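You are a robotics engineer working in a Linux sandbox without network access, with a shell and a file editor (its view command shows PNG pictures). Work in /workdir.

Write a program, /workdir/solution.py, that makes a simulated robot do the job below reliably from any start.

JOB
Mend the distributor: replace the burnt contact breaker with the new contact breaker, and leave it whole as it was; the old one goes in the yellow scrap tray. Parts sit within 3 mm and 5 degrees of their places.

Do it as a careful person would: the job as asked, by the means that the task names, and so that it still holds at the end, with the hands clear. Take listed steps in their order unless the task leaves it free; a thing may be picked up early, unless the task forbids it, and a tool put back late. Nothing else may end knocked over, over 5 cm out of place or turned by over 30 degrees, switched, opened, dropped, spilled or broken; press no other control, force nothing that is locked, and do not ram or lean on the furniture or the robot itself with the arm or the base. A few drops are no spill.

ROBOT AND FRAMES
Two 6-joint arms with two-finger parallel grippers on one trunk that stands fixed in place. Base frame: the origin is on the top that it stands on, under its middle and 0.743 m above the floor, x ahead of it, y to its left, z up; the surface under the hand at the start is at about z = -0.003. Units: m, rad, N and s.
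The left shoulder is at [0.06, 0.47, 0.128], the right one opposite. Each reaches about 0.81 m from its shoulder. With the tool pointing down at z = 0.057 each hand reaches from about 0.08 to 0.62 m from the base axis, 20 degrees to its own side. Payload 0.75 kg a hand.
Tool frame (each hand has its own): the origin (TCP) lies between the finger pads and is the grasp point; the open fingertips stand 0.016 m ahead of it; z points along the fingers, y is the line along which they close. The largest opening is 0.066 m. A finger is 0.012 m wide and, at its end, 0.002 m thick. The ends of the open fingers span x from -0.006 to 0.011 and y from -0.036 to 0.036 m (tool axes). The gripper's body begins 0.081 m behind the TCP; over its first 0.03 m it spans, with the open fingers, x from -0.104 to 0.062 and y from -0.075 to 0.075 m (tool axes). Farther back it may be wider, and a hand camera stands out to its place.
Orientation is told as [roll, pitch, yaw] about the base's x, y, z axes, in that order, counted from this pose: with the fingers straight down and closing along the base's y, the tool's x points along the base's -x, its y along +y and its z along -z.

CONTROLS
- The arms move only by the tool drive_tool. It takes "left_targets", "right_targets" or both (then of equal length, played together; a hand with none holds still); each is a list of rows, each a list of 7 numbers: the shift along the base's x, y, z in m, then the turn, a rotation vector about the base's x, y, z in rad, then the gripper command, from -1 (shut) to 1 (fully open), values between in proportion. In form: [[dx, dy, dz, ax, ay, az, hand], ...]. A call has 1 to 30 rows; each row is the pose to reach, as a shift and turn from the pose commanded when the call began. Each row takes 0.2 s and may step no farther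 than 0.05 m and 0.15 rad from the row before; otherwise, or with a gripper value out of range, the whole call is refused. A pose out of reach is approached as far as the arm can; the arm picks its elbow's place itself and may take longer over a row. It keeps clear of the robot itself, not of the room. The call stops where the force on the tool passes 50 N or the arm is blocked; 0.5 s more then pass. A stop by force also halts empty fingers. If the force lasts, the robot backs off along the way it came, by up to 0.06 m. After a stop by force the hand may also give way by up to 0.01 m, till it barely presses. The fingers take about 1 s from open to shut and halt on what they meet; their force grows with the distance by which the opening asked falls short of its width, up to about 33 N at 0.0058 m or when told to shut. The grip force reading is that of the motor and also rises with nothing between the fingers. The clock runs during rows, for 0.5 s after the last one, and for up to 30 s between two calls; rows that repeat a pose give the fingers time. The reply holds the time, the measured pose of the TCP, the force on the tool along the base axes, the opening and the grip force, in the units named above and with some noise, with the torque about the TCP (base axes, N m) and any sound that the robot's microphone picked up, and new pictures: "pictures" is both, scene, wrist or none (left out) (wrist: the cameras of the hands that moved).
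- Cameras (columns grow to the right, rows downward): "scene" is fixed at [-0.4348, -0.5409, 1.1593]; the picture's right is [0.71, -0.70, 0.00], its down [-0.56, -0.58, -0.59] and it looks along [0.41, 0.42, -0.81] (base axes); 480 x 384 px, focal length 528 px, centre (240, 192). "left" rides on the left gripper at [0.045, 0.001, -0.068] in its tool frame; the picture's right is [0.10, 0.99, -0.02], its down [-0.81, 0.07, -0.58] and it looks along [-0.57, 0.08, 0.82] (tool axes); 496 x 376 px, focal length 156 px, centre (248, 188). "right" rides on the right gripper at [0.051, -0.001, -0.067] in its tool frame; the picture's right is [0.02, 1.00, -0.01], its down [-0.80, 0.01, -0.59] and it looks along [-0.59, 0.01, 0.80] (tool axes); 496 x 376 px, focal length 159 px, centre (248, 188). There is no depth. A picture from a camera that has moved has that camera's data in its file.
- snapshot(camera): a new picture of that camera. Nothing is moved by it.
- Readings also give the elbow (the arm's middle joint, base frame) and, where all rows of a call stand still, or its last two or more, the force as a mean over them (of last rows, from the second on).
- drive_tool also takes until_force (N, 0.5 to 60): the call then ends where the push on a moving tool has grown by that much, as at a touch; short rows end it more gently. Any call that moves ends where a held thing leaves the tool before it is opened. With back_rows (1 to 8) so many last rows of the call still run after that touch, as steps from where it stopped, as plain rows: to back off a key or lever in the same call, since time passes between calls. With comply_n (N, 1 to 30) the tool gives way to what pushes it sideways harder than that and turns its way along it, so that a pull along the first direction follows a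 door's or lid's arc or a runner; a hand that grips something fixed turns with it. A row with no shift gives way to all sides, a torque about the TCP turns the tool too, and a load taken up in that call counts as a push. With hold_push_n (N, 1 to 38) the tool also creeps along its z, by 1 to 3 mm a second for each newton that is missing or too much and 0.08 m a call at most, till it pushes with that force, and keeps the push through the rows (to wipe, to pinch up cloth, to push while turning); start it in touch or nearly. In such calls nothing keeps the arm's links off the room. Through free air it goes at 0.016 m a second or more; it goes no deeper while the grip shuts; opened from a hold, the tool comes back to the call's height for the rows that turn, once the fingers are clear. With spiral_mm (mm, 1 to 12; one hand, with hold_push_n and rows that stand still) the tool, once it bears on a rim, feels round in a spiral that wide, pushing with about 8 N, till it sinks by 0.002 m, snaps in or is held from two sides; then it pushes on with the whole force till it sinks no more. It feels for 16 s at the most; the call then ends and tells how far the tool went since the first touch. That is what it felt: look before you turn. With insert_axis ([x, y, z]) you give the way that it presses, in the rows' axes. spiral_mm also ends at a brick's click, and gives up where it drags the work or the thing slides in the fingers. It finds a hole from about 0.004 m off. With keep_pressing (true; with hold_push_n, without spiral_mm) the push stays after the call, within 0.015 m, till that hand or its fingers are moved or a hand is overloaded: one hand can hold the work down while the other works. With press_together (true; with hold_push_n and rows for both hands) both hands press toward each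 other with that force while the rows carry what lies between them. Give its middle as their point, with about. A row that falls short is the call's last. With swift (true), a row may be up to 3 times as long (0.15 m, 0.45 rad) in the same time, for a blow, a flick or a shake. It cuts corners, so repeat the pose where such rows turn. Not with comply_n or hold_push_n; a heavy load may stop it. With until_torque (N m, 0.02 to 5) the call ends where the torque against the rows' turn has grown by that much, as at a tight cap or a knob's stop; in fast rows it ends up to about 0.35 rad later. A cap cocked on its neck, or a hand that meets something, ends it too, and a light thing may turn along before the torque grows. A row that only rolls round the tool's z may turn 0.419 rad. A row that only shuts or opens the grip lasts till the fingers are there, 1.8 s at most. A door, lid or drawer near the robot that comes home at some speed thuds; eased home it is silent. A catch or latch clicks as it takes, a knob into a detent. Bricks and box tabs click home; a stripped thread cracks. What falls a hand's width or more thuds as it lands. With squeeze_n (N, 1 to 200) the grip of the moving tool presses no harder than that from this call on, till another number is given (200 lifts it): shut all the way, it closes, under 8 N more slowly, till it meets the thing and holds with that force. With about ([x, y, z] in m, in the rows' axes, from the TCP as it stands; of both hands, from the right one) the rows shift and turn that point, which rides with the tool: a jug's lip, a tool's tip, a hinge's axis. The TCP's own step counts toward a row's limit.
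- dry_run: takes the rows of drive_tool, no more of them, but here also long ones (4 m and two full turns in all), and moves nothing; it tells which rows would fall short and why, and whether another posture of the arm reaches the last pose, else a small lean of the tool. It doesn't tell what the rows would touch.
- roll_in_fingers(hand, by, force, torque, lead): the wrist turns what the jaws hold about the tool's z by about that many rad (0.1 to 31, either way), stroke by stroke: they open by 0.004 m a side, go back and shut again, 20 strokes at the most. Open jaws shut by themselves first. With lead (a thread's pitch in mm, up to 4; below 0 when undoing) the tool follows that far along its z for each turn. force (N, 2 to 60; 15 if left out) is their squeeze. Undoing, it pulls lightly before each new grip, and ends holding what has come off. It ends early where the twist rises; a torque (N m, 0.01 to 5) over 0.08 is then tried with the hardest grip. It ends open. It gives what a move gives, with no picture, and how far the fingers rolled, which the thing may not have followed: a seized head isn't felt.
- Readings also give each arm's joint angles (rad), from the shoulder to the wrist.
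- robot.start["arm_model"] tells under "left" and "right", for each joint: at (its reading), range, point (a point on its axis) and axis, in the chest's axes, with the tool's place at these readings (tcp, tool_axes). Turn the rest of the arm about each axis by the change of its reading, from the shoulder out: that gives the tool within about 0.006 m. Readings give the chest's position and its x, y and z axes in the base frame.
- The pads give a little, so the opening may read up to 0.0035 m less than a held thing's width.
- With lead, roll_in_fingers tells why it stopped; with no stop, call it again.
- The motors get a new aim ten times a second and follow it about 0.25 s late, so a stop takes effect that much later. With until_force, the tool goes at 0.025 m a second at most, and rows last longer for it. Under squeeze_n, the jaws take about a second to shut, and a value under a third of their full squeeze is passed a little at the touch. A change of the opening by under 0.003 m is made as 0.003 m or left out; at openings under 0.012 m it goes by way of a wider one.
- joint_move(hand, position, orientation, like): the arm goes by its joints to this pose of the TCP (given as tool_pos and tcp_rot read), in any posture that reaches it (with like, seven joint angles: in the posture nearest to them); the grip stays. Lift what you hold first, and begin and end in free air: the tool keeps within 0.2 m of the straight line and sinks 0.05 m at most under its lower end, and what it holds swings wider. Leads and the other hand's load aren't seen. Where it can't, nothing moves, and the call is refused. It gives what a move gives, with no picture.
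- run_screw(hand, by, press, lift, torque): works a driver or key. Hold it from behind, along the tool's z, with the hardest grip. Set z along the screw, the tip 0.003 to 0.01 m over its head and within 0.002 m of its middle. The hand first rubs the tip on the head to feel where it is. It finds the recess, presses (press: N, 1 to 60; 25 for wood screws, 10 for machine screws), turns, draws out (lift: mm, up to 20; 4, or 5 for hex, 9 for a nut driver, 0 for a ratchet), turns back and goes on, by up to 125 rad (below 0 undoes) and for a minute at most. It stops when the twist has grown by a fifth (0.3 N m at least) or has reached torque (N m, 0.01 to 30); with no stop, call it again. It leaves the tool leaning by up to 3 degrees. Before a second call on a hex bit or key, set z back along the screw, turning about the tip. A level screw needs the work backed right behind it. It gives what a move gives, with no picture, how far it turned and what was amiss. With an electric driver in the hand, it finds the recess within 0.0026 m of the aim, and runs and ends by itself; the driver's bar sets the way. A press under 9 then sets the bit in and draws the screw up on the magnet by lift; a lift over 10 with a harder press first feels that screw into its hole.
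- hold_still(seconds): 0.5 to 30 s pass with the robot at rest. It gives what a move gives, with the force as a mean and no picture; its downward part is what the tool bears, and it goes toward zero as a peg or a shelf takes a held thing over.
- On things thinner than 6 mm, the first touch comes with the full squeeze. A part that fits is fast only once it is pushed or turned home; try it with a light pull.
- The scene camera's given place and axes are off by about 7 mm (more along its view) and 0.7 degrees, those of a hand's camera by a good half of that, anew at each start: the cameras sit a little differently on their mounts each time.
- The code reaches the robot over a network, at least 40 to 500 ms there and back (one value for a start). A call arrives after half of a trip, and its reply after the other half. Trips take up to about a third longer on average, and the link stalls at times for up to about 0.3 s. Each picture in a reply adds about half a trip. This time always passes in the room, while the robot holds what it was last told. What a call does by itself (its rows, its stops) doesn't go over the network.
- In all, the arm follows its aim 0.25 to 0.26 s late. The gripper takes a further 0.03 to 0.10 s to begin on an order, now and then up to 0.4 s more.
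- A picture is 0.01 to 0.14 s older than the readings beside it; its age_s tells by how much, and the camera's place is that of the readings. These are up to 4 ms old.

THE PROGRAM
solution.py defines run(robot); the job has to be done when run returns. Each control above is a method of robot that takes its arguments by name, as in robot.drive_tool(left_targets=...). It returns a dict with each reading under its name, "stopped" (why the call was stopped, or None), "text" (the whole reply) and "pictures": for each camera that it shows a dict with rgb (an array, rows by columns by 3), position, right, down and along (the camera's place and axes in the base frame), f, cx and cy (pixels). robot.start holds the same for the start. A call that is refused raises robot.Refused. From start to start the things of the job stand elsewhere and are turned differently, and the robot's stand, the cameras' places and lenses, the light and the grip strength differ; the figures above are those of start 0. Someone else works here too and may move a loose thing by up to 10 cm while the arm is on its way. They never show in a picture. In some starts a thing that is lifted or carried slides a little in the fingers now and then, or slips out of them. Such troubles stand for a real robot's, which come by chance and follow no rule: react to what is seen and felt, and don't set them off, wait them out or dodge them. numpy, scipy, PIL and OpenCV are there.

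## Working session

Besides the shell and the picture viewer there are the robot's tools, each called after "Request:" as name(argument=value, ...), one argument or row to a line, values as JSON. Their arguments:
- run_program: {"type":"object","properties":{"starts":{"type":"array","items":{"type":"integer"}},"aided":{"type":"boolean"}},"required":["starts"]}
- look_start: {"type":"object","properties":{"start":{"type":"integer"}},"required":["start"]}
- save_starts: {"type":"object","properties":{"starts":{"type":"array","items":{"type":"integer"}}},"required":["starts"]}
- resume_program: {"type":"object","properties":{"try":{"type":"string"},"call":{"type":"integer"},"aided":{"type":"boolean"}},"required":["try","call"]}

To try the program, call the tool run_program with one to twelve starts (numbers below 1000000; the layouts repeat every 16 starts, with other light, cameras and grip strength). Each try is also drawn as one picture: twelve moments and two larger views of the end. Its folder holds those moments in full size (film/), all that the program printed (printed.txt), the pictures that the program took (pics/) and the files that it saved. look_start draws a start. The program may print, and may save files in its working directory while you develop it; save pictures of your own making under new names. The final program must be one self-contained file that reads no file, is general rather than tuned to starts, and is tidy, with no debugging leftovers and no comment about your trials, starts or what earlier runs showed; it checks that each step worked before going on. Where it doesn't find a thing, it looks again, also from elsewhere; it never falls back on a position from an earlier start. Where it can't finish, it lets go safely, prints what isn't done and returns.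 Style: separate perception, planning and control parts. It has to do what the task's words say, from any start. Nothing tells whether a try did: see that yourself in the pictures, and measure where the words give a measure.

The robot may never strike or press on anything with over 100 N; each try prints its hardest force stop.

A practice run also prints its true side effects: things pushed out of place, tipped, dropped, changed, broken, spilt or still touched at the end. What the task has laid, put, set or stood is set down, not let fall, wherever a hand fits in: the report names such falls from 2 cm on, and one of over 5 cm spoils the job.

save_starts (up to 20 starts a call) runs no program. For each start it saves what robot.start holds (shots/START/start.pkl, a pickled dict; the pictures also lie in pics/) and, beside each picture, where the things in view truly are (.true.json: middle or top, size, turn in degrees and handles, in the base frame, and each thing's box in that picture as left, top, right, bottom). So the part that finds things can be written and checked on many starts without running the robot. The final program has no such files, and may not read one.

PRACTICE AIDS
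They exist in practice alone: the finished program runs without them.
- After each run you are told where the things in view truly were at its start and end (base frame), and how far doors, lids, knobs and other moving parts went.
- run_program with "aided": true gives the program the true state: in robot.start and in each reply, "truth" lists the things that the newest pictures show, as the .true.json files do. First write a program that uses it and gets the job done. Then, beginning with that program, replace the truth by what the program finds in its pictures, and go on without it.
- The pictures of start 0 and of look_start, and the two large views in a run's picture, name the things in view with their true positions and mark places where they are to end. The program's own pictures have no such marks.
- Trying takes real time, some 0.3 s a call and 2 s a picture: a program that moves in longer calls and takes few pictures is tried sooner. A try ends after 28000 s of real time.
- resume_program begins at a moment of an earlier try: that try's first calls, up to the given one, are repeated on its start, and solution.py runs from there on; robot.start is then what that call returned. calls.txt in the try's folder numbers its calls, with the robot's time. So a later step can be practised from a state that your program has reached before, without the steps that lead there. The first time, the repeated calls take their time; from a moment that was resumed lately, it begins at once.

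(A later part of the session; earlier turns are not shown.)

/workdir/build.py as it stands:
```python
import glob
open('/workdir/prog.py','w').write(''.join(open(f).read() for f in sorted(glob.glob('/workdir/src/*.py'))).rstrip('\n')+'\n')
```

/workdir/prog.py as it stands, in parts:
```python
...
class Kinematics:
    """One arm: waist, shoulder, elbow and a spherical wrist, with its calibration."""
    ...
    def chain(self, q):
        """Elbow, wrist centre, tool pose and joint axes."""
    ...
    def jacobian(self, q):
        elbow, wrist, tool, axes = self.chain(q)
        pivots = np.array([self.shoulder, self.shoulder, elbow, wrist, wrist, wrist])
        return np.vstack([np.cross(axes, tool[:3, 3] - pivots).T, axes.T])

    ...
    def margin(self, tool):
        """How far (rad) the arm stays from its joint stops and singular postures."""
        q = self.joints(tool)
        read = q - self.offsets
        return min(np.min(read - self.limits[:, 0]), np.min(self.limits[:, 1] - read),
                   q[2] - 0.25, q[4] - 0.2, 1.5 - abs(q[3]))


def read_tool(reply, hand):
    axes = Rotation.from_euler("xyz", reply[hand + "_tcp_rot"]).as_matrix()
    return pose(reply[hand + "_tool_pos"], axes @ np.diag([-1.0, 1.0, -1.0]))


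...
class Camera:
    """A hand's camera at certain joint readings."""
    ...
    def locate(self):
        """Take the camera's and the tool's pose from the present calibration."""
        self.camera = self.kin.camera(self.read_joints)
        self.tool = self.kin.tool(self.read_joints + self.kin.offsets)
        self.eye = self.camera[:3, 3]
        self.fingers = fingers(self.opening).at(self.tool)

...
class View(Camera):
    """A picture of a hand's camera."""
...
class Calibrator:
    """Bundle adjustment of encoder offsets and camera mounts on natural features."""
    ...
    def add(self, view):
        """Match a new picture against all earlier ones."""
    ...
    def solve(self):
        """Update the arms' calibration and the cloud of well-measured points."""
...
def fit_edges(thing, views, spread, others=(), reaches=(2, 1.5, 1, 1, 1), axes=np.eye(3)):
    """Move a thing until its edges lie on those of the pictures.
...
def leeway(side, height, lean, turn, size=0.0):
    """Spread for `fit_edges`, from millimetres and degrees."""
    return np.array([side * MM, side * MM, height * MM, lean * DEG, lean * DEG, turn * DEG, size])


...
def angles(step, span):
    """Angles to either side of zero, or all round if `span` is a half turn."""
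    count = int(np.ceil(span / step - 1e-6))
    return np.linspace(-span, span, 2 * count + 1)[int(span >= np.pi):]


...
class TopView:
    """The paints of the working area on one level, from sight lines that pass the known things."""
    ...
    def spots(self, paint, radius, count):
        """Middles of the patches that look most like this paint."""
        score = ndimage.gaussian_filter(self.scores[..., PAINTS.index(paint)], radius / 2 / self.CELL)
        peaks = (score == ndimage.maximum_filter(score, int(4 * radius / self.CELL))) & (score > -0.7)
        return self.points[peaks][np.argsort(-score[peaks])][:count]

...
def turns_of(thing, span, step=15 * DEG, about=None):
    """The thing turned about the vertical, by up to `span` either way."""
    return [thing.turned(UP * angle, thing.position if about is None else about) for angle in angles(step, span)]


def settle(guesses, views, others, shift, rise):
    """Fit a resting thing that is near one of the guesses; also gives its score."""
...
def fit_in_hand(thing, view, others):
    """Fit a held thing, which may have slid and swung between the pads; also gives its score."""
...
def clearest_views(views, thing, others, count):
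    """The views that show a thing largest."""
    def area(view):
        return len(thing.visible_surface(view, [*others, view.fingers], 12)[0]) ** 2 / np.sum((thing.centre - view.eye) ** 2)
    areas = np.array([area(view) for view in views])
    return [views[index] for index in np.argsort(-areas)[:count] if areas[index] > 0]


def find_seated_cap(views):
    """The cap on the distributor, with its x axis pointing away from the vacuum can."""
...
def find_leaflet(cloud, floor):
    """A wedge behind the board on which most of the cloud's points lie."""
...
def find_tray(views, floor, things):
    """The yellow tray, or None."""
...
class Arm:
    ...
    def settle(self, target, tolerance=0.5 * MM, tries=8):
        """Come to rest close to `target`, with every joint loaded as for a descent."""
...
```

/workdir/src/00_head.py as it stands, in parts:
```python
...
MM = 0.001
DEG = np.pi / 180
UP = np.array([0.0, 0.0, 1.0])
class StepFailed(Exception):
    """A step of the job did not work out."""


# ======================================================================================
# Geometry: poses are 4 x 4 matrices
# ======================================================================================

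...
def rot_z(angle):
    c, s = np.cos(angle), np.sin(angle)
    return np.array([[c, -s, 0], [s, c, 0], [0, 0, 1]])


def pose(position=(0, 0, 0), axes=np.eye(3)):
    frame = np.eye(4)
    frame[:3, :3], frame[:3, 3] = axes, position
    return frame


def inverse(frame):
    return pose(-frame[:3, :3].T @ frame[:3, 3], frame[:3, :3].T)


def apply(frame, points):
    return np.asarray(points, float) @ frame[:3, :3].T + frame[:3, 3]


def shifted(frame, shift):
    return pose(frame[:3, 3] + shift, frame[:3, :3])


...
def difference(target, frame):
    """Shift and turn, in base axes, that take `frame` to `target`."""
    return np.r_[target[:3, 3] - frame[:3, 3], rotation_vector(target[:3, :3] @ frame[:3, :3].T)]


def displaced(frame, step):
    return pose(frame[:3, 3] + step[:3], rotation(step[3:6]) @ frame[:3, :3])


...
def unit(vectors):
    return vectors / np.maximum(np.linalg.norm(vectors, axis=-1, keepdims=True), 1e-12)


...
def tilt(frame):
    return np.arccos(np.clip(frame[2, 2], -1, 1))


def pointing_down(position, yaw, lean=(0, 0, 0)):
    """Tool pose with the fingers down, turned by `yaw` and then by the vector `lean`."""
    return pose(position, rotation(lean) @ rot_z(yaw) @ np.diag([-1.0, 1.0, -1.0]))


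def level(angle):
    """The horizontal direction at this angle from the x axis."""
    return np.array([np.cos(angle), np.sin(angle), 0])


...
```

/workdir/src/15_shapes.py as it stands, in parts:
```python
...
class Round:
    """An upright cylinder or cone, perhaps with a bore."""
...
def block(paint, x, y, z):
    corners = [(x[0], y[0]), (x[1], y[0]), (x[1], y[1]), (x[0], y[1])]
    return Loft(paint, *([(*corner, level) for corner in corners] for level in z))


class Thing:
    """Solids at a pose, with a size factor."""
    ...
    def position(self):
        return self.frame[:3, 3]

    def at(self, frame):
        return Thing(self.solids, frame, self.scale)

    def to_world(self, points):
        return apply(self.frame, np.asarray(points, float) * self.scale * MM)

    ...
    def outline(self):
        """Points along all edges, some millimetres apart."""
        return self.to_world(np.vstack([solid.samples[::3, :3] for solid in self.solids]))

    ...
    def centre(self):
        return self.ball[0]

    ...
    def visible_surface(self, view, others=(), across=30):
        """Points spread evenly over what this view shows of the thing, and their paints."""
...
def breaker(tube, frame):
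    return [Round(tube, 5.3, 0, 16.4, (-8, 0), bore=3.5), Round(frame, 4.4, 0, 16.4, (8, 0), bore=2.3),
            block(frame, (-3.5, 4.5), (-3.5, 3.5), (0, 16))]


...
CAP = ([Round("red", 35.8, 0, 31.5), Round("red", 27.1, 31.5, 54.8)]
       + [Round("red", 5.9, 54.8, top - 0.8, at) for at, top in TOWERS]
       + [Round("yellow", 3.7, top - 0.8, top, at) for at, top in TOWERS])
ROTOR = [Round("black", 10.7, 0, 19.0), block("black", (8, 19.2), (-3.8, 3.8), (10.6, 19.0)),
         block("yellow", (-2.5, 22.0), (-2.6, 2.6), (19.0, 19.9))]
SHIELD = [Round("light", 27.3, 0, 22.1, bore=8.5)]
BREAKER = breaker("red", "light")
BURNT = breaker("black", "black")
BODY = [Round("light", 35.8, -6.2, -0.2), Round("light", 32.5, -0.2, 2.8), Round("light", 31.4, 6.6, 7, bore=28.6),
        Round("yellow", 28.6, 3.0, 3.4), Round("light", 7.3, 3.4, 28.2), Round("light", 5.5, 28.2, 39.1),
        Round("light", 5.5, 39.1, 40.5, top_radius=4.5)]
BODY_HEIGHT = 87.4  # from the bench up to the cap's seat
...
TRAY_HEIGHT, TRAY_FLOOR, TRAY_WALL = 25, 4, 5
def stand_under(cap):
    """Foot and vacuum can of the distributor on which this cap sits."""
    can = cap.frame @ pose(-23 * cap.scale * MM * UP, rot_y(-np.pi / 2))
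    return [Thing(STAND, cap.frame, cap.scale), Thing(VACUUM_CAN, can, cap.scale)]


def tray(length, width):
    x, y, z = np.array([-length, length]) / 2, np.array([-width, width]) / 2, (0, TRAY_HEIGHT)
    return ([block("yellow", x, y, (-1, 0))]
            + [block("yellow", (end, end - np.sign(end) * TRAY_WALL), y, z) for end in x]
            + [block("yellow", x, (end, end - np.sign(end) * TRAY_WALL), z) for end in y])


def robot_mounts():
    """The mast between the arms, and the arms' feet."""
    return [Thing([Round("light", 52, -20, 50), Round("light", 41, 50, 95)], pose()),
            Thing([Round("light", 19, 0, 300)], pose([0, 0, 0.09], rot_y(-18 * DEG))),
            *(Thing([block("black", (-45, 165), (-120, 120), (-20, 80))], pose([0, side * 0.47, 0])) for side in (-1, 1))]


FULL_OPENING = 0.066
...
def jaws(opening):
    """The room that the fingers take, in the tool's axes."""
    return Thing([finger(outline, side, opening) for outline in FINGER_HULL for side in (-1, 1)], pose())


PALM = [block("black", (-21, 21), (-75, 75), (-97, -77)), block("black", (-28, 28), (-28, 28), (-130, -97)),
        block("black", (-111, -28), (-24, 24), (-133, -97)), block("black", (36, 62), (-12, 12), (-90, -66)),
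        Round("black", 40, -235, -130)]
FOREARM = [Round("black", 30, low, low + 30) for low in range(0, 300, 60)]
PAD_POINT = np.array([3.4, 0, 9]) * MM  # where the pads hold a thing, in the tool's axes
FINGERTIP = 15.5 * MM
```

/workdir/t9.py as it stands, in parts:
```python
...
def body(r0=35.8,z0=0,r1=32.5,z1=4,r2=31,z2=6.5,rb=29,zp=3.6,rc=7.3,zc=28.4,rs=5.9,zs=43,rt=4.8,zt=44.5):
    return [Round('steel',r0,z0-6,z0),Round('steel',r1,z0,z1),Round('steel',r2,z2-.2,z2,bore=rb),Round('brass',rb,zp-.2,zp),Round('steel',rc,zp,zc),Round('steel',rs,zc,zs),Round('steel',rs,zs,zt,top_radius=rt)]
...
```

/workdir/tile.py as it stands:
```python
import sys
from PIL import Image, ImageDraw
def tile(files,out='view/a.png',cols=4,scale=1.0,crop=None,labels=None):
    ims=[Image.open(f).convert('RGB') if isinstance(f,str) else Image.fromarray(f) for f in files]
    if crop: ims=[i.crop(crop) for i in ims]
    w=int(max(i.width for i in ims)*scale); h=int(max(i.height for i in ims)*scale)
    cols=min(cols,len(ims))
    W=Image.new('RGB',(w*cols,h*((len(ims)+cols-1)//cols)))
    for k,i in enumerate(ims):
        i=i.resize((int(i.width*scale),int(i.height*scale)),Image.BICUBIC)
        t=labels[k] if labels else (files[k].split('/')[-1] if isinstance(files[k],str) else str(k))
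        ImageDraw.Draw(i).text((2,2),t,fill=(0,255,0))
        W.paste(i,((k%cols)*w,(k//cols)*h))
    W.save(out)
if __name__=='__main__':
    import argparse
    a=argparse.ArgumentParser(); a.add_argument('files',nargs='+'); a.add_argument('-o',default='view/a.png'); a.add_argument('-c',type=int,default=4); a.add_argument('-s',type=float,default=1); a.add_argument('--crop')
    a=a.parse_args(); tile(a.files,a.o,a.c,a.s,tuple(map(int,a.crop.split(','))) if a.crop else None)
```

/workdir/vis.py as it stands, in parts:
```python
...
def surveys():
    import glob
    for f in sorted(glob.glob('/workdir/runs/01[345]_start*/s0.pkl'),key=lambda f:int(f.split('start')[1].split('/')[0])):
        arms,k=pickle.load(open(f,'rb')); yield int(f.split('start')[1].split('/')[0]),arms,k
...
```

View /workdir/view/a.png

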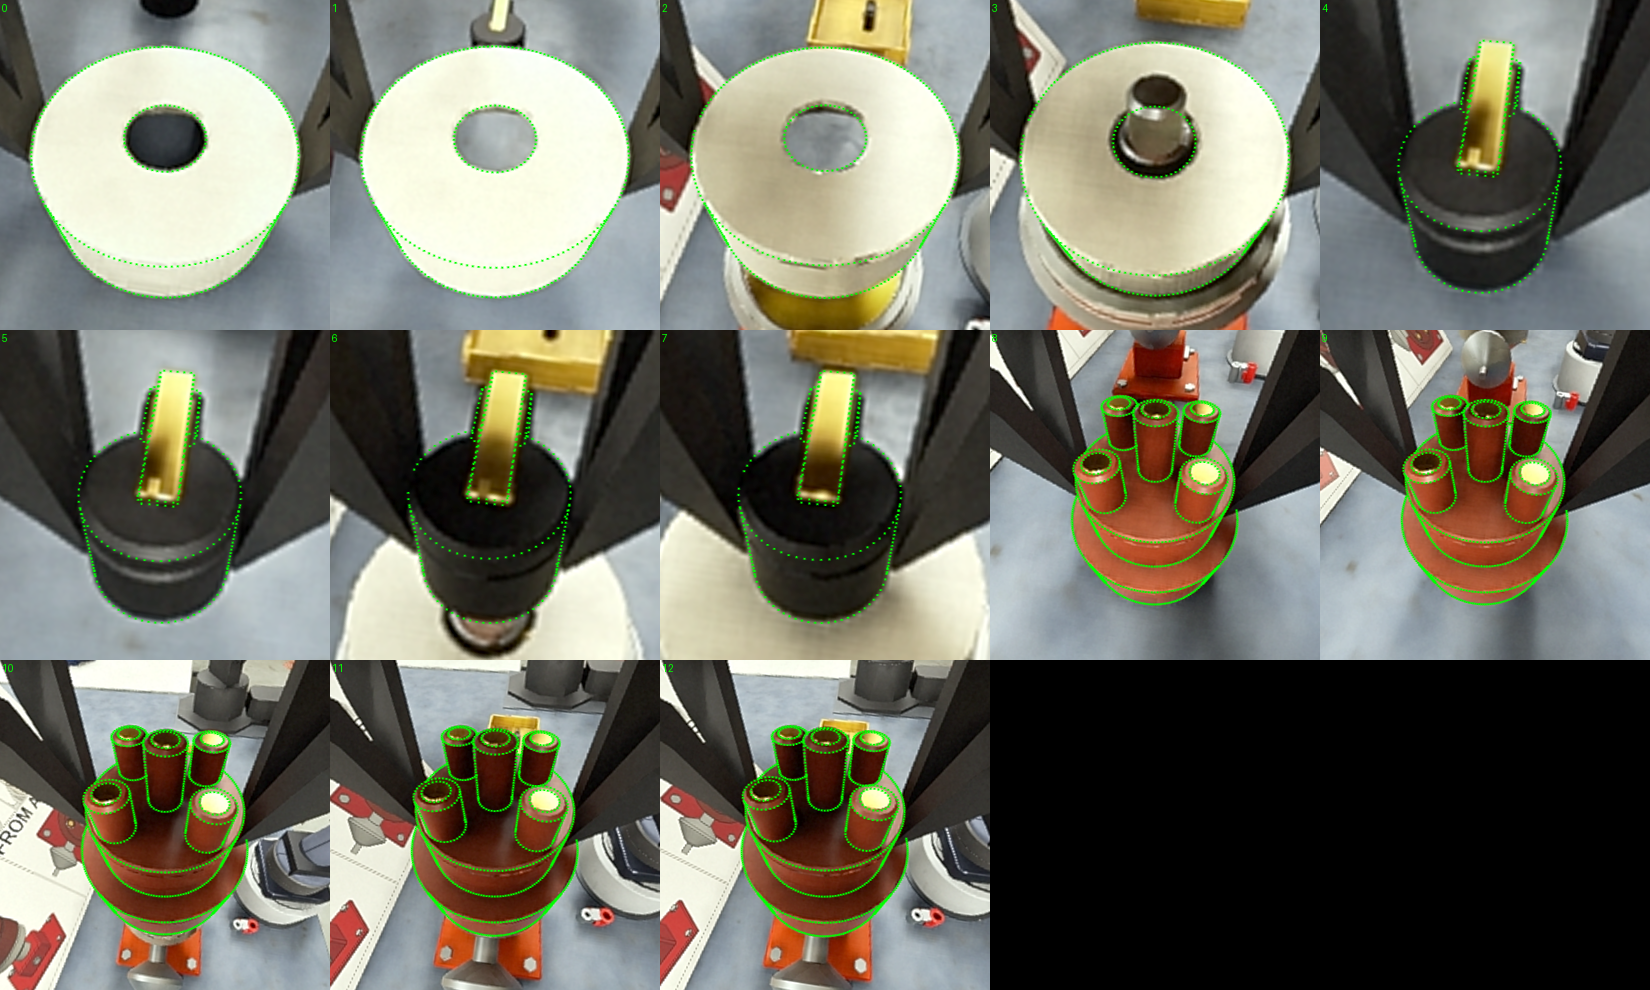

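```bash
cd /workdir && python - <<'E'
p='src/15_shapes.py'; s=open(p).read()
a=s.index('ROTOR ='); b=s.index('BREAKER =')
s=s[:a]+'''ROTOR = [Round("black", 10.8, 0, 18.7), block("black", (8, 19.3), (-3.8, 3.8), (10.4, 18.7)),
         block("yellow", (-2.3, 22.1), (-2.7, 2.7), (18.7, 19.6))]
SHIELD = [Round("light", 27.5, 0, 21.3, bore=8.7)]
'''+s[b:]
open(p,'w').write(s)
p='src/00_head.py'; s=open(p).read()
s=s.replace('''    """A step of the job did not work out."""
''','''    """A step of the job did not work out."""


class Setback(StepFailed):
    """Something went amiss that another attempt may put right."""
''')
open(p,'w').write(s)
E
cat > src/45_bench.py <<'E'
# ======================================================================================
# Perception: what is where
# ======================================================================================

Hold = collections.namedtuple("Hold", "point width yaws fits_seat")  # millimetres and degrees


@dataclasses.dataclass(eq=False)
class Part:
    """A loose part: what is known of its kind, in millimetres, and where it is."""

    name: str
    solids: list
    period: float          # turn after which it looks the same; 0 if it is round
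    holds: list
    home: tuple            # its seat, from that of the cap
    gate: float            # height over the seat at which it has to be lined up
    lift: float            # height over the seat at which it is free
    clicks: bool = False
    scrap: bool = False
    squeeze: float = 200   # newtons
    seated: bool = True
    seat: np.ndarray = None
    thing: Thing = None    # None while it is held or lost


def parts_list():
    all_round = range(0, 360, 15)
    breaker_holds = [Hold((-0.45, 0, 10), 25.7, (90, 270), True),
                     Hold((-8, 0, 10), 10.6, (0, 20, 40, 140, 160, 180, 200, 220, 320, 340), False)]
    rotor_hold = Hold((0, 0, 9), 21.6, (0, 15, 30, 150, 165, 180, 195, 210, 330, 345), True)
    return [Part("cap", CAP, np.pi / 2, [Hold((0, 0, 41), 54.2, all_round, True)], (0, 0, 0), 10, 52, clicks=True),
            Part("rotor arm", ROTOR, 2 * np.pi, [rotor_hold], (0, 0, 28.1), 15, 15, clicks=True),
            Part("dust shield", SHIELD, 0, [Hold((0, 0, 14), 55, all_round, True)], (0, 0, 3.4), 8, 41, squeeze=15),
            Part("burnt breaker", BURNT, 2 * np.pi, breaker_holds, (0.5, -14.4, 3.4), 12, 12, scrap=True),
            Part("new breaker", BREAKER, 2 * np.pi, breaker_holds, (0.5, -14.4, 3.4), 12, 12, seated=False)]


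class Bench:
    """What is known of the things on the bench."""

    RECOGNISED = 1.0  # least score of a fit that is believed

    def __init__(self, views, cloud):
        self.parts = self.cap, self.rotor, self.shield, self.burnt, self.breaker = parts_list()
        self.mounts = robot_mounts()
        self.set_distributor(find_seated_cap(views))
        self.leaflet = find_leaflet(cloud, self.floor)
        self.tray = None
        self.spot_tray(views)
        self.spot(self.breaker, views)

    def set_distributor(self, cap):
        """Place the distributor and all that it holds under its cap."""
        self.scale = cap.scale
        self.floor = cap.position[2] - BODY_HEIGHT * cap.scale * MM
        self.body, self.stand = Thing(BODY, cap.frame, cap.scale), stand_under(cap)
        for part in self.parts:
            part.seat = pose(cap.to_world(part.home), cap.frame[:3, :3])
            if part.seated:
                part.thing = self.shape(part, part.seat)

    def shape(self, part, frame):
        return Thing(part.solids, frame, self.scale)

    def things(self, but=None, with_bowl=True):
        """All things except one part; without the bowl, also except the distributor's top and what sits there."""
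        parts = [part.thing for part in self.parts if part is not but and (with_bowl or not part.seated)]
        things = [*self.mounts, *self.stand, self.leaflet, self.tray, self.body if with_bowl else None, *parts]
        return [thing for thing in things if thing]

    def spot_tray(self, views):
        self.tray = None
        self.tray = find_tray(views, self.floor, self.things(self.burnt))
        return self.tray is not None

    def spot(self, part, views):
        """Search the whole bench for a part."""
        others, shape = self.things(part), self.shape(part, pose())
        top_view = TopView(views, self.floor + 1.5 * shape.centre[2], others)
        fits = [(None, self.RECOGNISED)]
        for spot in top_view.spots(part.solids[0].paint, part.solids[0].radii[0] * MM, 4):
            guess = shape.at(pose([*spot[:2], self.floor]))
            near = clearest_views(views, guess, others, 5)
            if near:
                fits.append(settle(turns_of(guess, part.period / 2), near, others, 14 * MM, 2 * MM))
        part.thing, _ = max(fits, key=lambda fit: fit[1])
        part.seated = False
        return part.thing is not None

    def measure(self, part, views):
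        """Fit a part to close views of where it is believed to be; false if it is not there."""
        if part.seated:
            guesses, shift, rise = turns_of(part.thing, part.period / 2, about=self.body.position), 2 * MM, MM
        else:
            guesses, shift, rise = turns_of(part.thing, part.period / 2), 12 * MM, 2 * MM
        thing, score = settle(guesses, views, self.things(part), shift, rise)
        if score > self.RECOGNISED:
            part.thing = thing
        return score > self.RECOGNISED

    def has_moved(self, part, view):
        """Whether this view shows that a part is not where it was."""
        others = self.things(part)
        if len(part.thing.visible_surface(view, [*others, view.fingers])[0]) < 0.6 * len(part.thing.visible_surface(view)[0]) + 1:
            return False
        thing, score = settle(turns_of(part.thing, min(part.period, 15 * DEG)), [view], others, 6 * MM, 0)
        return score < self.RECOGNISED or np.abs(thing.outline - part.thing.outline).max() > 3 * MM


E
cat > src/50_plan.py <<'E'
# ======================================================================================
# Planning
# ======================================================================================

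TRAVEL_GAP = 12 * MM              # kept on fast moves
NEAR_GAPS = 6 * MM, 3 * MM        # kept on slow ones; the second only where there is no other way
RUN_UP = 12 * MM                  # straight way that the arm needs to get on its line
PLAY = 6 * MM                     # between each open finger and the part

Grip = collections.namedtuple("Grip", "tool hold lean")  # `tool` is its pose in the part's axes
Way = collections.namedtuple("Way", "hover entry gate end")  # tool poses that lead into a tight place


def straight_path(kin, start, end, pace, swing=0.10):
    """Joint angles that lead the tool along a line, rolling within the wrist's range."""
    first, last = kin.tool(start), kin.tool(end)
    count = max(1, int(np.ceil(np.linalg.norm(last[:3, 3] - first[:3, 3]) / pace)),
                int(np.ceil(abs(end[5] - start[5]) / swing)))
    while True:
        path = []
        for share in np.linspace(0, 1, count + 1):
            blend = (1 - share) * first + share * last
            along = unit(blend[:3, 2])
            across = unit(np.cross(along, [1, 0, 0]))
            q = kin.joints(pose(blend[:3, 3], np.c_[np.cross(across, along), across, along]))
            q[5] = (1 - share) * start[5] + share * end[5]
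            path.append(q)
        tools = [kin.tool(q) for q in path]
        if max(np.linalg.norm(difference(a, b)[3:]) for a, b in zip(tools[1:], tools)) <= swing + 0.01 or count > 200:
            return path[1:]
        count += 1 + count // 4


class Space:
    """The room that an arm has among some things, with its load given in the tool's axes."""

    def __init__(self, kin, floor, things, opening, load=None):
        self.kin, self.floor, self.things = kin, floor, things
        self.points = np.vstack([thing.outline for thing in things])
        self.carried = [jaws(round(opening, 3)), Thing(PALM, pose())] + ([load] if load else [])
        self.forearm = Thing(FOREARM, pose())

    def gap(self, tool):
        """Least distance from the things; negative where the pose cannot be taken."""
        if self.kin.margin(tool) < 0.02:
            return -1
        outlines = [apply(tool, thing.outline) for thing in self.carried]
        if outlines[0][:, 2].min() < self.floor - 2 * MM:
            return -1
        elbow, _, _, axes = self.kin.chain(self.kin.joints(tool))
        forearm = pose(elbow, np.c_[np.cross(axes[2], axes[3]), axes[2], axes[3]])
        own = np.vstack([*outlines, apply(forearm, self.forearm.outline)])
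        in_tool = apply(inverse(tool), self.points)
        return min(outlines[1][:, 2].min() - self.floor, *(thing.gap(own) for thing in self.things),
                   *(thing.gap(in_tool) for thing in self.carried))

    def is_free(self, start, end, needed):
        path = straight_path(self.kin, self.kin.joints(start), self.kin.joints(end), 12 * MM, 0.12)
        return all(self.gap(self.kin.tool(q)) >= needed for q in path[::-2] + path[-2::-2])

    def way_out(self, tool):
        """The nearest pose with room to travel that a slow, straight move reaches; or None."""
        here = self.gap(tool)
        if here >= TRAVEL_GAP:
            return tool
        directions = [-tool[:3, 2], UP] + [unit(UP + slant * level(angle)) for slant in (0.3, 0.8, 3)
                                           for angle in angles(45 * DEG, np.pi)]
        for length in np.arange(0.008, 0.25, 0.008):
            gaps = [self.gap(shifted(tool, length * direction)) for direction in directions]
            for direction, gap in zip(directions, gaps):
                if gap >= TRAVEL_GAP:
                    return shifted(tool, length * direction)
            directions = [d for d, gap in zip(directions, gaps) if gap >= min(here - 0.5 * MM, NEAR_GAPS[0])]
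        return None

    def route(self, start, end):
        """Poses through which to travel to `end`: straight, or up, across and down; or None."""
        needed = TRAVEL_GAP - 2 * MM
        if self.is_free(start, end, needed):
            return [end]
        ends, vias = (start, end), (self._vias(start), self._vias(end))
        reached = functools.cache(lambda side, index: self.is_free(ends[side], vias[side][index], needed))

        def length(pair):
            corners = [start, vias[0][pair[0]], vias[1][pair[1]], end]
            return np.linalg.norm(np.diff([corner[:3, 3] for corner in corners], axis=0), axis=1).sum()

        for a, b in sorted(itertools.product(*(range(len(side)) for side in vias)), key=length):
            if reached(0, a) and reached(1, b) and self.is_free(vias[0][a], vias[1][b], needed):
                return [vias[0][a], vias[1][b], end]
        return None

    def _vias(self, tool):
        inward = unit((self.kin.shoulder - tool[:3, 3]) * [1, 1, 0])
        sideways = [0 * inward, 0.06 * inward, 0.14 * inward, 0.05 * inward + [0.06, 0, 0]]
        vias = [shifted(tool, UP * rise + shift) for rise in (0, 0.03, 0.07, 0.12, 0.18, 0.24) for shift in sideways]
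        return [via for via in vias if via[2, 3] < 0.34 and self.kin.margin(via) > 0.02]

    def viewpoints(self, thing, others, count):
        """Tool poses from which the hand's camera sees a thing well, and from different sides."""
        top = np.r_[thing.centre[:2], thing.outline[:, 2].max()]
        tools, sights, worth = [], [], []
        for yaw, back in itertools.product(angles(30 * DEG, np.pi), (0.0, 0.04, 0.10)):
            for rise in (0.032, 0.055, 0.09, 0.14, 0.20):
                tool = pointing_down(top + rise * UP - back * level(yaw), yaw)
                if self.gap(tool) >= TRAVEL_GAP:
                    joints = self.kin.joints(tool)
                    camera = Camera(self.kin, joints - self.kin.offsets, FULL_OPENING)
                    tools.append(tool)
                    sights.append(unit(thing.centre - camera.eye))
                    worth.append(clearness(camera, thing, others) / (1 + 0.15 * joints[5] ** 2))
                    break
        chosen, worth = [], np.array(worth)
        while len(chosen) < count and worth.any():
            best = worth.argmax()
            chosen.append(tools[best])
            worth = worth * np.minimum(np.sum((sights - sights[best]) ** 2, 1), 1)
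        return sorted(chosen, key=lambda tool: self.kin.joints(tool)[5])


class Planner:
    """Chooses arms, grips, places and the ways to them."""

    def __init__(self, bench, kinematics):
        self.bench, self.kinematics = bench, kinematics

    def space(self, kin, opening, load=None, but=None, with_bowl=True):
        return Space(kin, self.bench.floor, self.bench.things(but, with_bowl), opening, load)

    def opening(self, grip):
        return min(grip.hold.width * self.bench.scale * MM + 2 * PLAY, FULL_OPENING)

    def grips(self, part, at_seat):
        for hold, lean in itertools.product(part.holds, angles(15 * DEG, 0 if at_seat else 45 * DEG)):
            for yaw in hold.yaws if hold.fits_seat or not at_seat else ():
                pads = pointing_down(np.multiply(hold.point, self.bench.scale * MM), yaw * DEG, lean * level((yaw + 90) * DEG))
                yield Grip(pads @ pose(-PAD_POINT), hold, lean)

    def hand_way(self, kin, part, grip, needed):
        """The way of the open hand round a part; or None."""
        end, opening = part.thing.frame @ grip.tool, self.opening(grip)
        points = apply(inverse(end), part.thing.outline)
        gate = FINGERTIP + 3 * MM - points[np.abs(points[:, 1]) > opening / 2 - PLAY - 3 * MM, 2].min(initial=FINGERTIP)
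        return self._way(self.space(kin, opening, None, part, not part.seated), self.space(kin, opening),
                         end, -end[:3, 2], gate, gate + RUN_UP, needed)

    def load_way(self, kin, part, grip, place, at_seat, needed):
        """The way of a held part down to a place; or None."""
        opening, load = self.opening(grip), self.bench.shape(part, inverse(grip.tool))
        gate, lift = np.multiply((part.gate, part.lift), self.bench.scale * MM) if at_seat else (6 * MM, 0)
        return self._way(self.space(kin, opening, None, part, not at_seat), self.space(kin, opening, load, part),
                         place @ grip.tool, UP, gate, max(lift, gate + RUN_UP), needed)

    @staticmethod
    def _way(near, wide, end, outward, gate, entry, needed):
        entry = shifted(end, entry * outward)
        hover = wide.way_out(entry) if near.is_free(entry, end, needed) and near.gap(entry) >= needed else None
        return None if hover is None else Way(hover, entry, shifted(end, gate * outward), end)

    def way_to_goal(self, kin, part, grip, needed):
        """The way of a held part to its seat or, if it is scrap, into the tray; or None."""
        if part.scrap:
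            return self._way_to_spot(kin, part, grip, self.bench.tray.position + TRAY_FLOOR * MM * UP, needed)
        if grip.hold.fits_seat and abs(grip.lean) < 12 * DEG:
            return self.load_way(kin, part, grip, part.seat, True, needed)
        return None

    def way_to_bench(self, kin, part, grip, needed):
        """The way of a held part to a free spot from which it can go on to its goal; or None."""
        takers = [taker for taker in self.kinematics if self.can_finish(taker, part)]
        for spot in self._free_spots(part):
            if reaches(kin, spot) and any(reaches(taker, spot) for taker in takers):
                if way := self._way_to_spot(kin, part, grip, spot, needed):
                    return way
        return None

    def can_finish(self, kin, part):
        return any(self.way_to_goal(kin, part, grip, NEAR_GAPS[1]) for grip in self.grips(part, True))

    def _way_to_spot(self, kin, part, grip, spot, needed):
        middle = self.bench.shape(part, pose()).centre * [1, 1, 0]
        places = [pose(spot, rot_z(yaw)) @ pose(-middle) for yaw in angles(15 * DEG, np.pi)]
        for place in sorted(places, key=lambda place: abs(kin.joints(place @ grip.tool)[5])):
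            if way := self.load_way(kin, part, grip, place, False, needed):
                return way
        return None

    def _free_spots(self, part):
        """Spots with room round them; those out of the way and far from the bench's edge come first."""
        radius = np.ptp(self.bench.shape(part, pose()).outline[:, 0]) / 2
        grid = np.array(list(itertools.product(np.arange(radius - 0.01, 0.22, 0.015), np.arange(-0.30, 0.31, 0.015))))
        room = np.full(len(grid), np.inf)
        for thing in self.bench.things(part):
            sides = ConvexHull(thing.outline[:, :2]).equations
            room = np.minimum(room, (grid @ sides[:, :2].T + sides[:, 2]).max(1) - radius)
        merit = 10 * np.minimum(room, 0.04) + 1.5 * grid[:, 0] + np.abs(grid[:, 1])
        return [np.r_[grid[index], self.bench.floor] for index in np.argsort(-merit) if room[index] > 0.012]

    def pick(self, part, onward):
        """Arm, grip and way for taking a part so that `onward` finds a way for it; or None."""
        to_seat = onward == self.way_to_goal and not part.scrap

        def cost(option):
            kin, grip = option
            roll = sum(abs(kin.joints(frame @ grip.tool)[5]) * weight
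                       for frame, weight in ((part.thing.frame, 0.2), (part.seat, 0.3 * to_seat)))
            return roll + 2 * abs(grip.lean) + 3 * np.linalg.norm(part.thing.position - kin.shoulder) - 0.3 * grip.hold.fits_seat

        options = sorted(itertools.product(self.kinematics, self.grips(part, part.seated or to_seat)), key=cost)
        for needed, (kin, grip) in itertools.product(NEAR_GAPS, options):
            way = self.hand_way(kin, part, grip, needed)
            if (way and self.load_way(kin, part, grip, part.thing.frame, part.seated, needed)
                    and onward(kin, part, grip, needed)):
                return kin, grip, way
        return None


def reaches(kin, spot):
    """Whether an arm can work at a spot on the bench."""
    towards = spot - kin.shoulder
    return all(kin.margin(pointing_down(spot + rise * UP, np.arctan2(towards[1], towards[0]))) > 0.05 for rise in (0.02, 0.11))


def resting_pose(side):
    return pointing_down([0.2, side * 0.40, 0.31], 0)


def survey_poses(side):
    """Poses from which an arm sees its half of the bench, with every joint taking part."""
    poses = [(.20, .30, .31, -0.6, 0, -.3), (.16, .20, .31, 0.4, -.3, 0), (.20, .10, .31, 0, -.2, .25),
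             (.14, .08, .28, -0.8, -.4, -.2), (.12, .14, .26, -1.6, 0, 0), (.15, .12, .25, -2.5, -.2, .1),
             (.14, .05, .24, -1.2, -.2, 0), (.13, .04, .24, 0, -.15, -.3), (.13, .10, .24, 1.0, .1, 0),
             (.08, .20, .24, 0, 0, 0), (.06, .24, .14, -0.6, -.4, -.3), (.04, .24, .09, -1.2, 0, 0),
             (.10, .24, .08, -1.9, -.2, .1), (.10, .24, .20, -1.0, .3, -.2), (.10, .28, .30, -0.5, 0, 0)]
    return [pointing_down([x, side * y, z], side * yaw, [side * roll, pitch, 0]) for x, y, z, yaw, roll, pitch in poses]


E
cat > src/60_control.py <<'E'
# ======================================================================================
# Control
# ======================================================================================

class Arm:
    """Drives one arm in calibrated coordinates, and makes up for its joints' sag and friction."""

    GIVE = np.array([0, 0.0039, 0.0027, 0.0039, 0.0039, 0])              # rad for a newton metre
    WEIGHT = 9.0                                                         # newtons by which the hand sags
    FRICTION = np.array([0.003, 0.008, 0.0075, 0.0024, 0.0037, 0.0036])  # rad by which a joint trails

    def __init__(self, robot, hand):
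        self.robot, self.hand = robot, hand
        self.side = 1 if hand == "left" else -1
        self.kin = Kinematics(robot.start, hand)
        self.aimed_opening = FULL_OPENING
        self.clicked = False
        self._note(robot.start)
        self._start_afresh()
        self.command = self._aim(self.meant)

    def _note(self, reply):
        self.read_joints = self.kin.joints(read_tool(reply, self.hand))
        self.opening = reply[self.hand + "_gripper_width"]
        self.force = np.array(reply[self.hand + "_contact_force"])
        self.clicked |= any(sound in str(reply.get("heard")) for sound in ("snap", "click"))

    def _start_afresh(self):
        self.meant = self.read_joints.copy()            # the readings that the last move was to end at
        self.drift = np.zeros(6)                        # the way that each joint last moved
        self.push = 0.0                                 # newtons with which the tool is to press down
        self.command = self.kin.tool(self.read_joints)  # the pose at which the motors are believed to aim

    @property
    def tool(self):
        return self.kin.tool(self.read_joints + self.kin.offsets)

    @property
    def goal(self):
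        return self.kin.tool(self.meant + self.kin.offsets)

    def look(self):
        reply = self.robot.snapshot(camera=self.hand)
        return View(self.kin, reply["pictures"][self.hand], self.opening)

    def _drive(self, steps, **options):
        grip = float(np.clip(2 * self.aimed_opening / FULL_OPENING - 1, -1, 1))
        rows = [[*map(float, step), grip] for step in steps]
        reply = self.robot.drive_tool(**{self.hand + "_targets": rows}, **options)
        self._note(reply)
        if reply["stopped"] or "now the measured one" in reply["text"]:
            self._start_afresh()
            raise Setback(f"the {self.hand} arm {reply['stopped'] or 'fell short'}")

    def _aim(self, readings):
        """The command under which the arm goes on to these joint readings."""
        self.drift = np.clip(self.drift + (readings - self.meant) / self.FRICTION, -1, 1)
        self.meant = readings
        sag = (self.WEIGHT - self.push) * self.GIVE * self.kin.jacobian(readings)[2]
        return self.kin.tool(readings + sag + self.FRICTION * self.drift)

    def _play(self, path):
        """Pass through these joint angles."""
        for first in range(0, len(path), 29):
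            aims = [self._aim(q - self.kin.offsets) for q in path[first:first + 29]]
            steps = [difference(aim, self.command) for aim in aims]
            if np.linalg.norm(steps[0][:3]) > 0.045 or np.linalg.norm(steps[0][3:]) > 0.14:
                steps.insert(0, steps[0] / 2)
            self.command = aims[-1]
            self._drive(steps)

    def _path(self, target, pace):
        return straight_path(self.kin, self.meant + self.kin.offsets, self.kin.joints(target), pace)

    def _learn(self, gain, except_along=np.zeros(3)):
        """Put a share of the present miss down to the command."""
        miss = np.clip(difference(self.tool, self.goal), -0.02, 0.02)
        miss[:3] -= except_along * (miss[:3] @ except_along)
        self.command = displaced(self.command, gain * miss)

    def grip(self, opening, **options):
        self.aimed_opening = opening
        self._drive(np.zeros((3, 6)), **options)

    def move(self, target, pace):
        """Go along a straight line, by `pace` in each row."""
        self._play(self._path(target, pace))

    def travel(self, target):
        """Go through free air and come to rest within some millimetres of `target`."""
        path = self._path(target, 0.03)
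        self._play(path + 2 * path[-1:])
        self._learn(0.3)

    def creep(self, target, steer=True, resistance=5.0):
        """Feel the way to `target` in small steps; false where something is met first.

        The tool is steered along its line unless something else guides it.
        """
        line = difference(target, self.goal)
        if np.linalg.norm(line[:3]) < MM:
            return True
        ahead = unit(line[:3])
        stuck, free_force = 0.0, max(-self.force @ ahead, 3.0)
        while (left := difference(target, self.tool)[:3] @ ahead) > 0.7 * MM:
            step, before = np.clip(0.7 * left, MM, 3 * MM if left < 0.025 else 6 * MM), self.tool
            self.move(pose(self.goal[:3, 3] + step * ahead, target[:3, :3]), 0.55 * step)
            moved, force = difference(self.tool, before)[:3] @ ahead, -self.force @ ahead
            stuck = stuck + step - moved if moved < 0.6 * step else 0.0
            rise = (force - free_force) / resistance
            if stuck > 1.8 * MM * resistance or (stuck > 2.5 * MM and rise > 1) or rise > 2.2:
                return False
            if not stuck:
                free_force += np.clip(force - free_force, -1, 0.4)
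                self._learn(0.5 * steer, ahead)
        return True

    def line_up(self, way, point, tolerance):
        """Go from the way's entry to its gate until a point of the tool arrives there closely."""
        for attempt in range(5):
            if not self.creep(way.gate):
                raise Setback("the hand met something on its way")
            miss = apply(self.tool, point) - apply(way.gate, point)
            off_line = np.linalg.norm(np.cross(miss, unit(difference(way.gate, way.entry)[:3])))
            turned = np.linalg.norm(difference(self.tool, way.gate)[3:])
            if max(off_line / tolerance, turned / (1.2 * DEG)) < 1 + 0.25 * attempt:
                return
            self.move(shifted(way.gate, RUN_UP * unit(difference(way.entry, way.gate)[:3])), 4 * MM)
        raise Setback("the hand did not get on its line")

    def press(self, force):
        """Press straight down, harder and harder, until it clicks or `force` is reached; then ease off."""
        while not self.clicked and self.force[2] < force and self.push < 1.5 * force:
            self.push += 3.0
            self._play(2 * [self.meant + self.kin.offsets])
        self.relax()

    def relax(self):
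        """Stay where the tool is, without pushing or pulling."""
        self.push, self.drift, self.meant = 0.0, self.drift / 2, self.read_joints.copy()
        self._play(2 * [self.meant + self.kin.offsets])


E
cat > src/70_job.py <<'E'
# ======================================================================================
# The job
# ======================================================================================

class Job:
    """Carries out the repair with one arm at a time, while the other rests."""

    ATTEMPTS = 8

    def __init__(self, robot):
        self.arms = [Arm(robot, "left"), Arm(robot, "right")]
        self.arm = self.bench = self.planner = None
        self.held = self.grip = None

    def steps(self):
        """What has to be done, in its order."""
        return [("survey the bench", self.survey),
                ("take off the cap", lambda: self.take_off(self.bench.cap)),
                ("take off the rotor arm", lambda: self.take_off(self.bench.rotor)),
                ("take off the dust shield", lambda: self.take_off(self.bench.shield)),
                ("put the burnt breaker in the tray", self.scrap),
                ("fit the new breaker", lambda: self.fit(self.bench.breaker)),
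                ("put the dust shield back", lambda: self.fit(self.bench.shield)),
                ("put the rotor arm back", lambda: self.fit(self.bench.rotor)),
                ("put the cap back", lambda: self.fit(self.bench.cap))]

    # ---- steps ----

    def survey(self):
        calibrator = Calibrator(arm.kin for arm in self.arms)
        for arm in self.arms:
            arm.travel(resting_pose(arm.side))
        for arm in reversed(self.arms):
            for tool in survey_poses(arm.side):
                if arm.kin.margin(tool) > 0.03:
                    arm.travel(tool)
                    calibrator.add(arm.look())
            arm.travel(resting_pose(arm.side))
        calibrator.solve()
        self.bench = Bench(calibrator.views, calibrator.cloud)
        self.planner = Planner(self.bench, [arm.kin for arm in self.arms])
        cap = self.bench.cap
        self.use(self.planner.pick(cap, self.planner.way_to_bench)[0])
        views = self.look_round(cap) + calibrator.views
        self.bench.set_distributor(fit_edges(cap.thing, views, leeway(3, 3, 0.3, 3, 0.02))[0])

    def take_off(self, part):
        self.persist(part, lambda: self.transfer(part, [self.planner.way_to_bench]))

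    def scrap(self):
        self.persist(self.bench.burnt, lambda: self.transfer(self.bench.burnt, self.ways_to_goal()))

    def fit(self, part):
        self.persist(part, lambda: self.transfer(part, self.ways_to_goal()) and self.secure(part))

    def ways_to_goal(self):
        return [self.planner.way_to_goal, self.planner.way_to_bench]

    def persist(self, part, attempt):
        for _ in range(self.ATTEMPTS):
            try:
                if attempt():
                    return
            except Setback as setback:
                print(f"{part.name}: {setback}; trying again")
                self.recover()
        raise StepFailed(f"the {part.name} did not get to its place")

    def transfer(self, part, onwards):
        """Take a part and put it down by the first of `onwards` that can be done; true if that was the first."""
        if self.held is None:
            self.take(part, onwards)
        return self.put(onwards) == onwards[0]

    def secure(self, part):
        """Check that a part sits in its seat, and press it home if it does not."""
        if self.sits_right(part) and (self.arm.clicked or not part.clicks):
            return True
        self.press_from_above(part)
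        return self.sits_right(part)

    # ---- moving about ----

    def use(self, kin):
        arm = next(arm for arm in self.arms if arm.kin is kin)
        if self.arm not in (None, arm):
            self.go(resting_pose(self.arm.side))
        self.arm = arm

    def go(self, target):
        load = self.held and self.bench.shape(self.held, inverse(self.grip.tool))
        space = self.planner.space(self.arm.kin, self.arm.opening, load)
        start = space.way_out(self.arm.goal)
        route = None if start is None else space.route(start, target)
        if route is None:
            raise StepFailed(f"there is no free way for the {self.arm.hand} arm")
        self.arm.creep(start)
        for tool in route:
            self.arm.travel(tool)
            self.check_hold()

    def open(self, opening):
        if abs(self.arm.aimed_opening - opening) > MM:
            self.arm.grip(opening)

    # ---- looking ----

    def look_round(self, part):
        """Close views of where a part is believed to be."""
        space = self.planner.space(self.arm.kin, FULL_OPENING)
        tools = space.viewpoints(part.thing, self.bench.things(part), 3)
        if not tools:
            raise StepFailed(f"there is no way to look at the {part.name}")
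        views = []
        for tool in tools[::1 if self.arm.meant[5] < 0 else -1]:
            self.go(tool)
            self.open(FULL_OPENING)
            views.append(self.arm.look())
        return views

    def search(self, found, name):
        """Look over the bench, with one arm and then the other, until `found` is content with the views."""
        views = []
        for arm in 2 * sorted(self.arms, key=lambda arm: arm is not self.arm):
            self.use(arm.kin)
            space = self.planner.space(arm.kin, FULL_OPENING)
            for tool in survey_poses(arm.side):
                if tool[2, 3] > 0.18 and space.gap(tool) >= TRAVEL_GAP:
                    self.go(tool)
                    self.open(FULL_OPENING)
                    views.append(arm.look())
            if found(views):
                return
        raise StepFailed(f"the {name} is nowhere to be seen")

    def sits_right(self, part):
        views, others = self.look_round(part), self.bench.things(part)
        if not self.bench.measure(part, views):
            part.thing = None
            raise Setback("it is not at its seat")
        part.thing, _ = fit_edges(part.thing, views, leeway(2, 3, 4, 3 if part.period else 0), others)
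        miss = difference(part.thing.frame, part.seat)
        return np.hypot(*miss[:2]) < 2.2 * MM and abs(miss[2]) < 1.5 * MM and np.linalg.norm(miss[3:]) < 4 * DEG

    # ---- taking ----

    def choose_grip(self, part, onwards):
        for onward in onwards:
            if choice := self.planner.pick(part, onward):
                return choice
        raise StepFailed(f"no hand gets at the {part.name}")

    def take(self, part, onwards):
        if part.thing is None:
            self.search(lambda views: self.bench.spot(part, views), part.name)
        self.use(self.choose_grip(part, onwards)[0])
        if not self.bench.measure(part, self.look_round(part)):
            part.thing = None
            raise Setback("it is not where it was")
        if part.seated:
            self.bench.note_seat(part)
        kin, grip, way = self.choose_grip(part, onwards)
        self.use(kin)
        self.open(self.planner.opening(grip))
        self.reach_round(part, grip, way)
        self.close_on(part, grip)
        if not self.arm.creep(shifted(self.arm.goal, UP * max(part.seated * part.lift * self.bench.scale * MM, 18 * MM)), resistance=25):
            raise Setback("it does not come up")
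        part.seated = False
        self.check_hold()

    def reach_round(self, part, grip, way):
        self.go(way.hover)
        if self.bench.has_moved(part, self.arm.look()):
            raise Setback("it has been moved")
        if not self.arm.creep(way.entry):
            raise Setback("the hand met something on its way")
        play = (self.arm.opening - grip.hold.width * self.bench.scale * MM) / 2
        self.arm.line_up(way, PAD_POINT, np.clip(play / 3, 0.7 * MM, 1.2 * MM))
        if self.bench.has_moved(part, self.arm.look()):
            raise Setback("it has been moved")
        if not self.arm.creep(way.end) and np.linalg.norm(difference(way.end, self.arm.tool)[:3]) > 4 * MM:
            self.arm.move(way.entry, 5 * MM)
            raise Setback("the fingers did not get round it")

    def close_on(self, part, grip):
        self.arm.grip(0, squeeze_n=part.squeeze)
        if not self.fits_fingers(grip):
            self.release(grip)
            raise Setback("the fingers did not close on it")
        self.arm.relax()
        in_hand = inverse(self.arm.tool) @ part.thing.frame
        off_centre = apply(in_hand, np.multiply(grip.hold.point, self.bench.scale * MM)) * [0, 1, 0]
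        self.held, self.grip, part.thing = part, grip._replace(tool=inverse(shifted(in_hand, -off_centre))), None

    def fits_fingers(self, grip):
        return -4.5 * MM < self.arm.opening - grip.hold.width * self.bench.scale * MM < 4 * MM

    def check_hold(self):
        if self.held and not self.fits_fingers(self.grip):
            raise Setback("it has slipped out of the fingers")

    # ---- putting down ----

    def check_grip(self):
        """See how the held part lies in the fingers; gives how far it has moved there."""
        view = self.arm.look()
        believed = self.bench.shape(self.held, view.tool @ inverse(self.grip.tool))
        seen, _ = fit_in_hand(believed, view, self.bench.things())
        tool = inverse(seen.frame) @ view.tool
        self.grip = Grip(tool, self.grip.hold, np.pi - tilt(tool))
        return np.linalg.norm(seen.outline - believed.outline, axis=1).max()

    def choose_way(self, onwards):
        for onward, needed in itertools.product(onwards, (*NEAR_GAPS, MM)):
            if way := onward(self.arm.kin, self.held, self.grip, needed):
                return onward, way
        raise StepFailed(f"there is no place to put the {self.held.name}")

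    def put(self, onwards):
        part = self.held
        self.check_grip()
        for _ in range(3):
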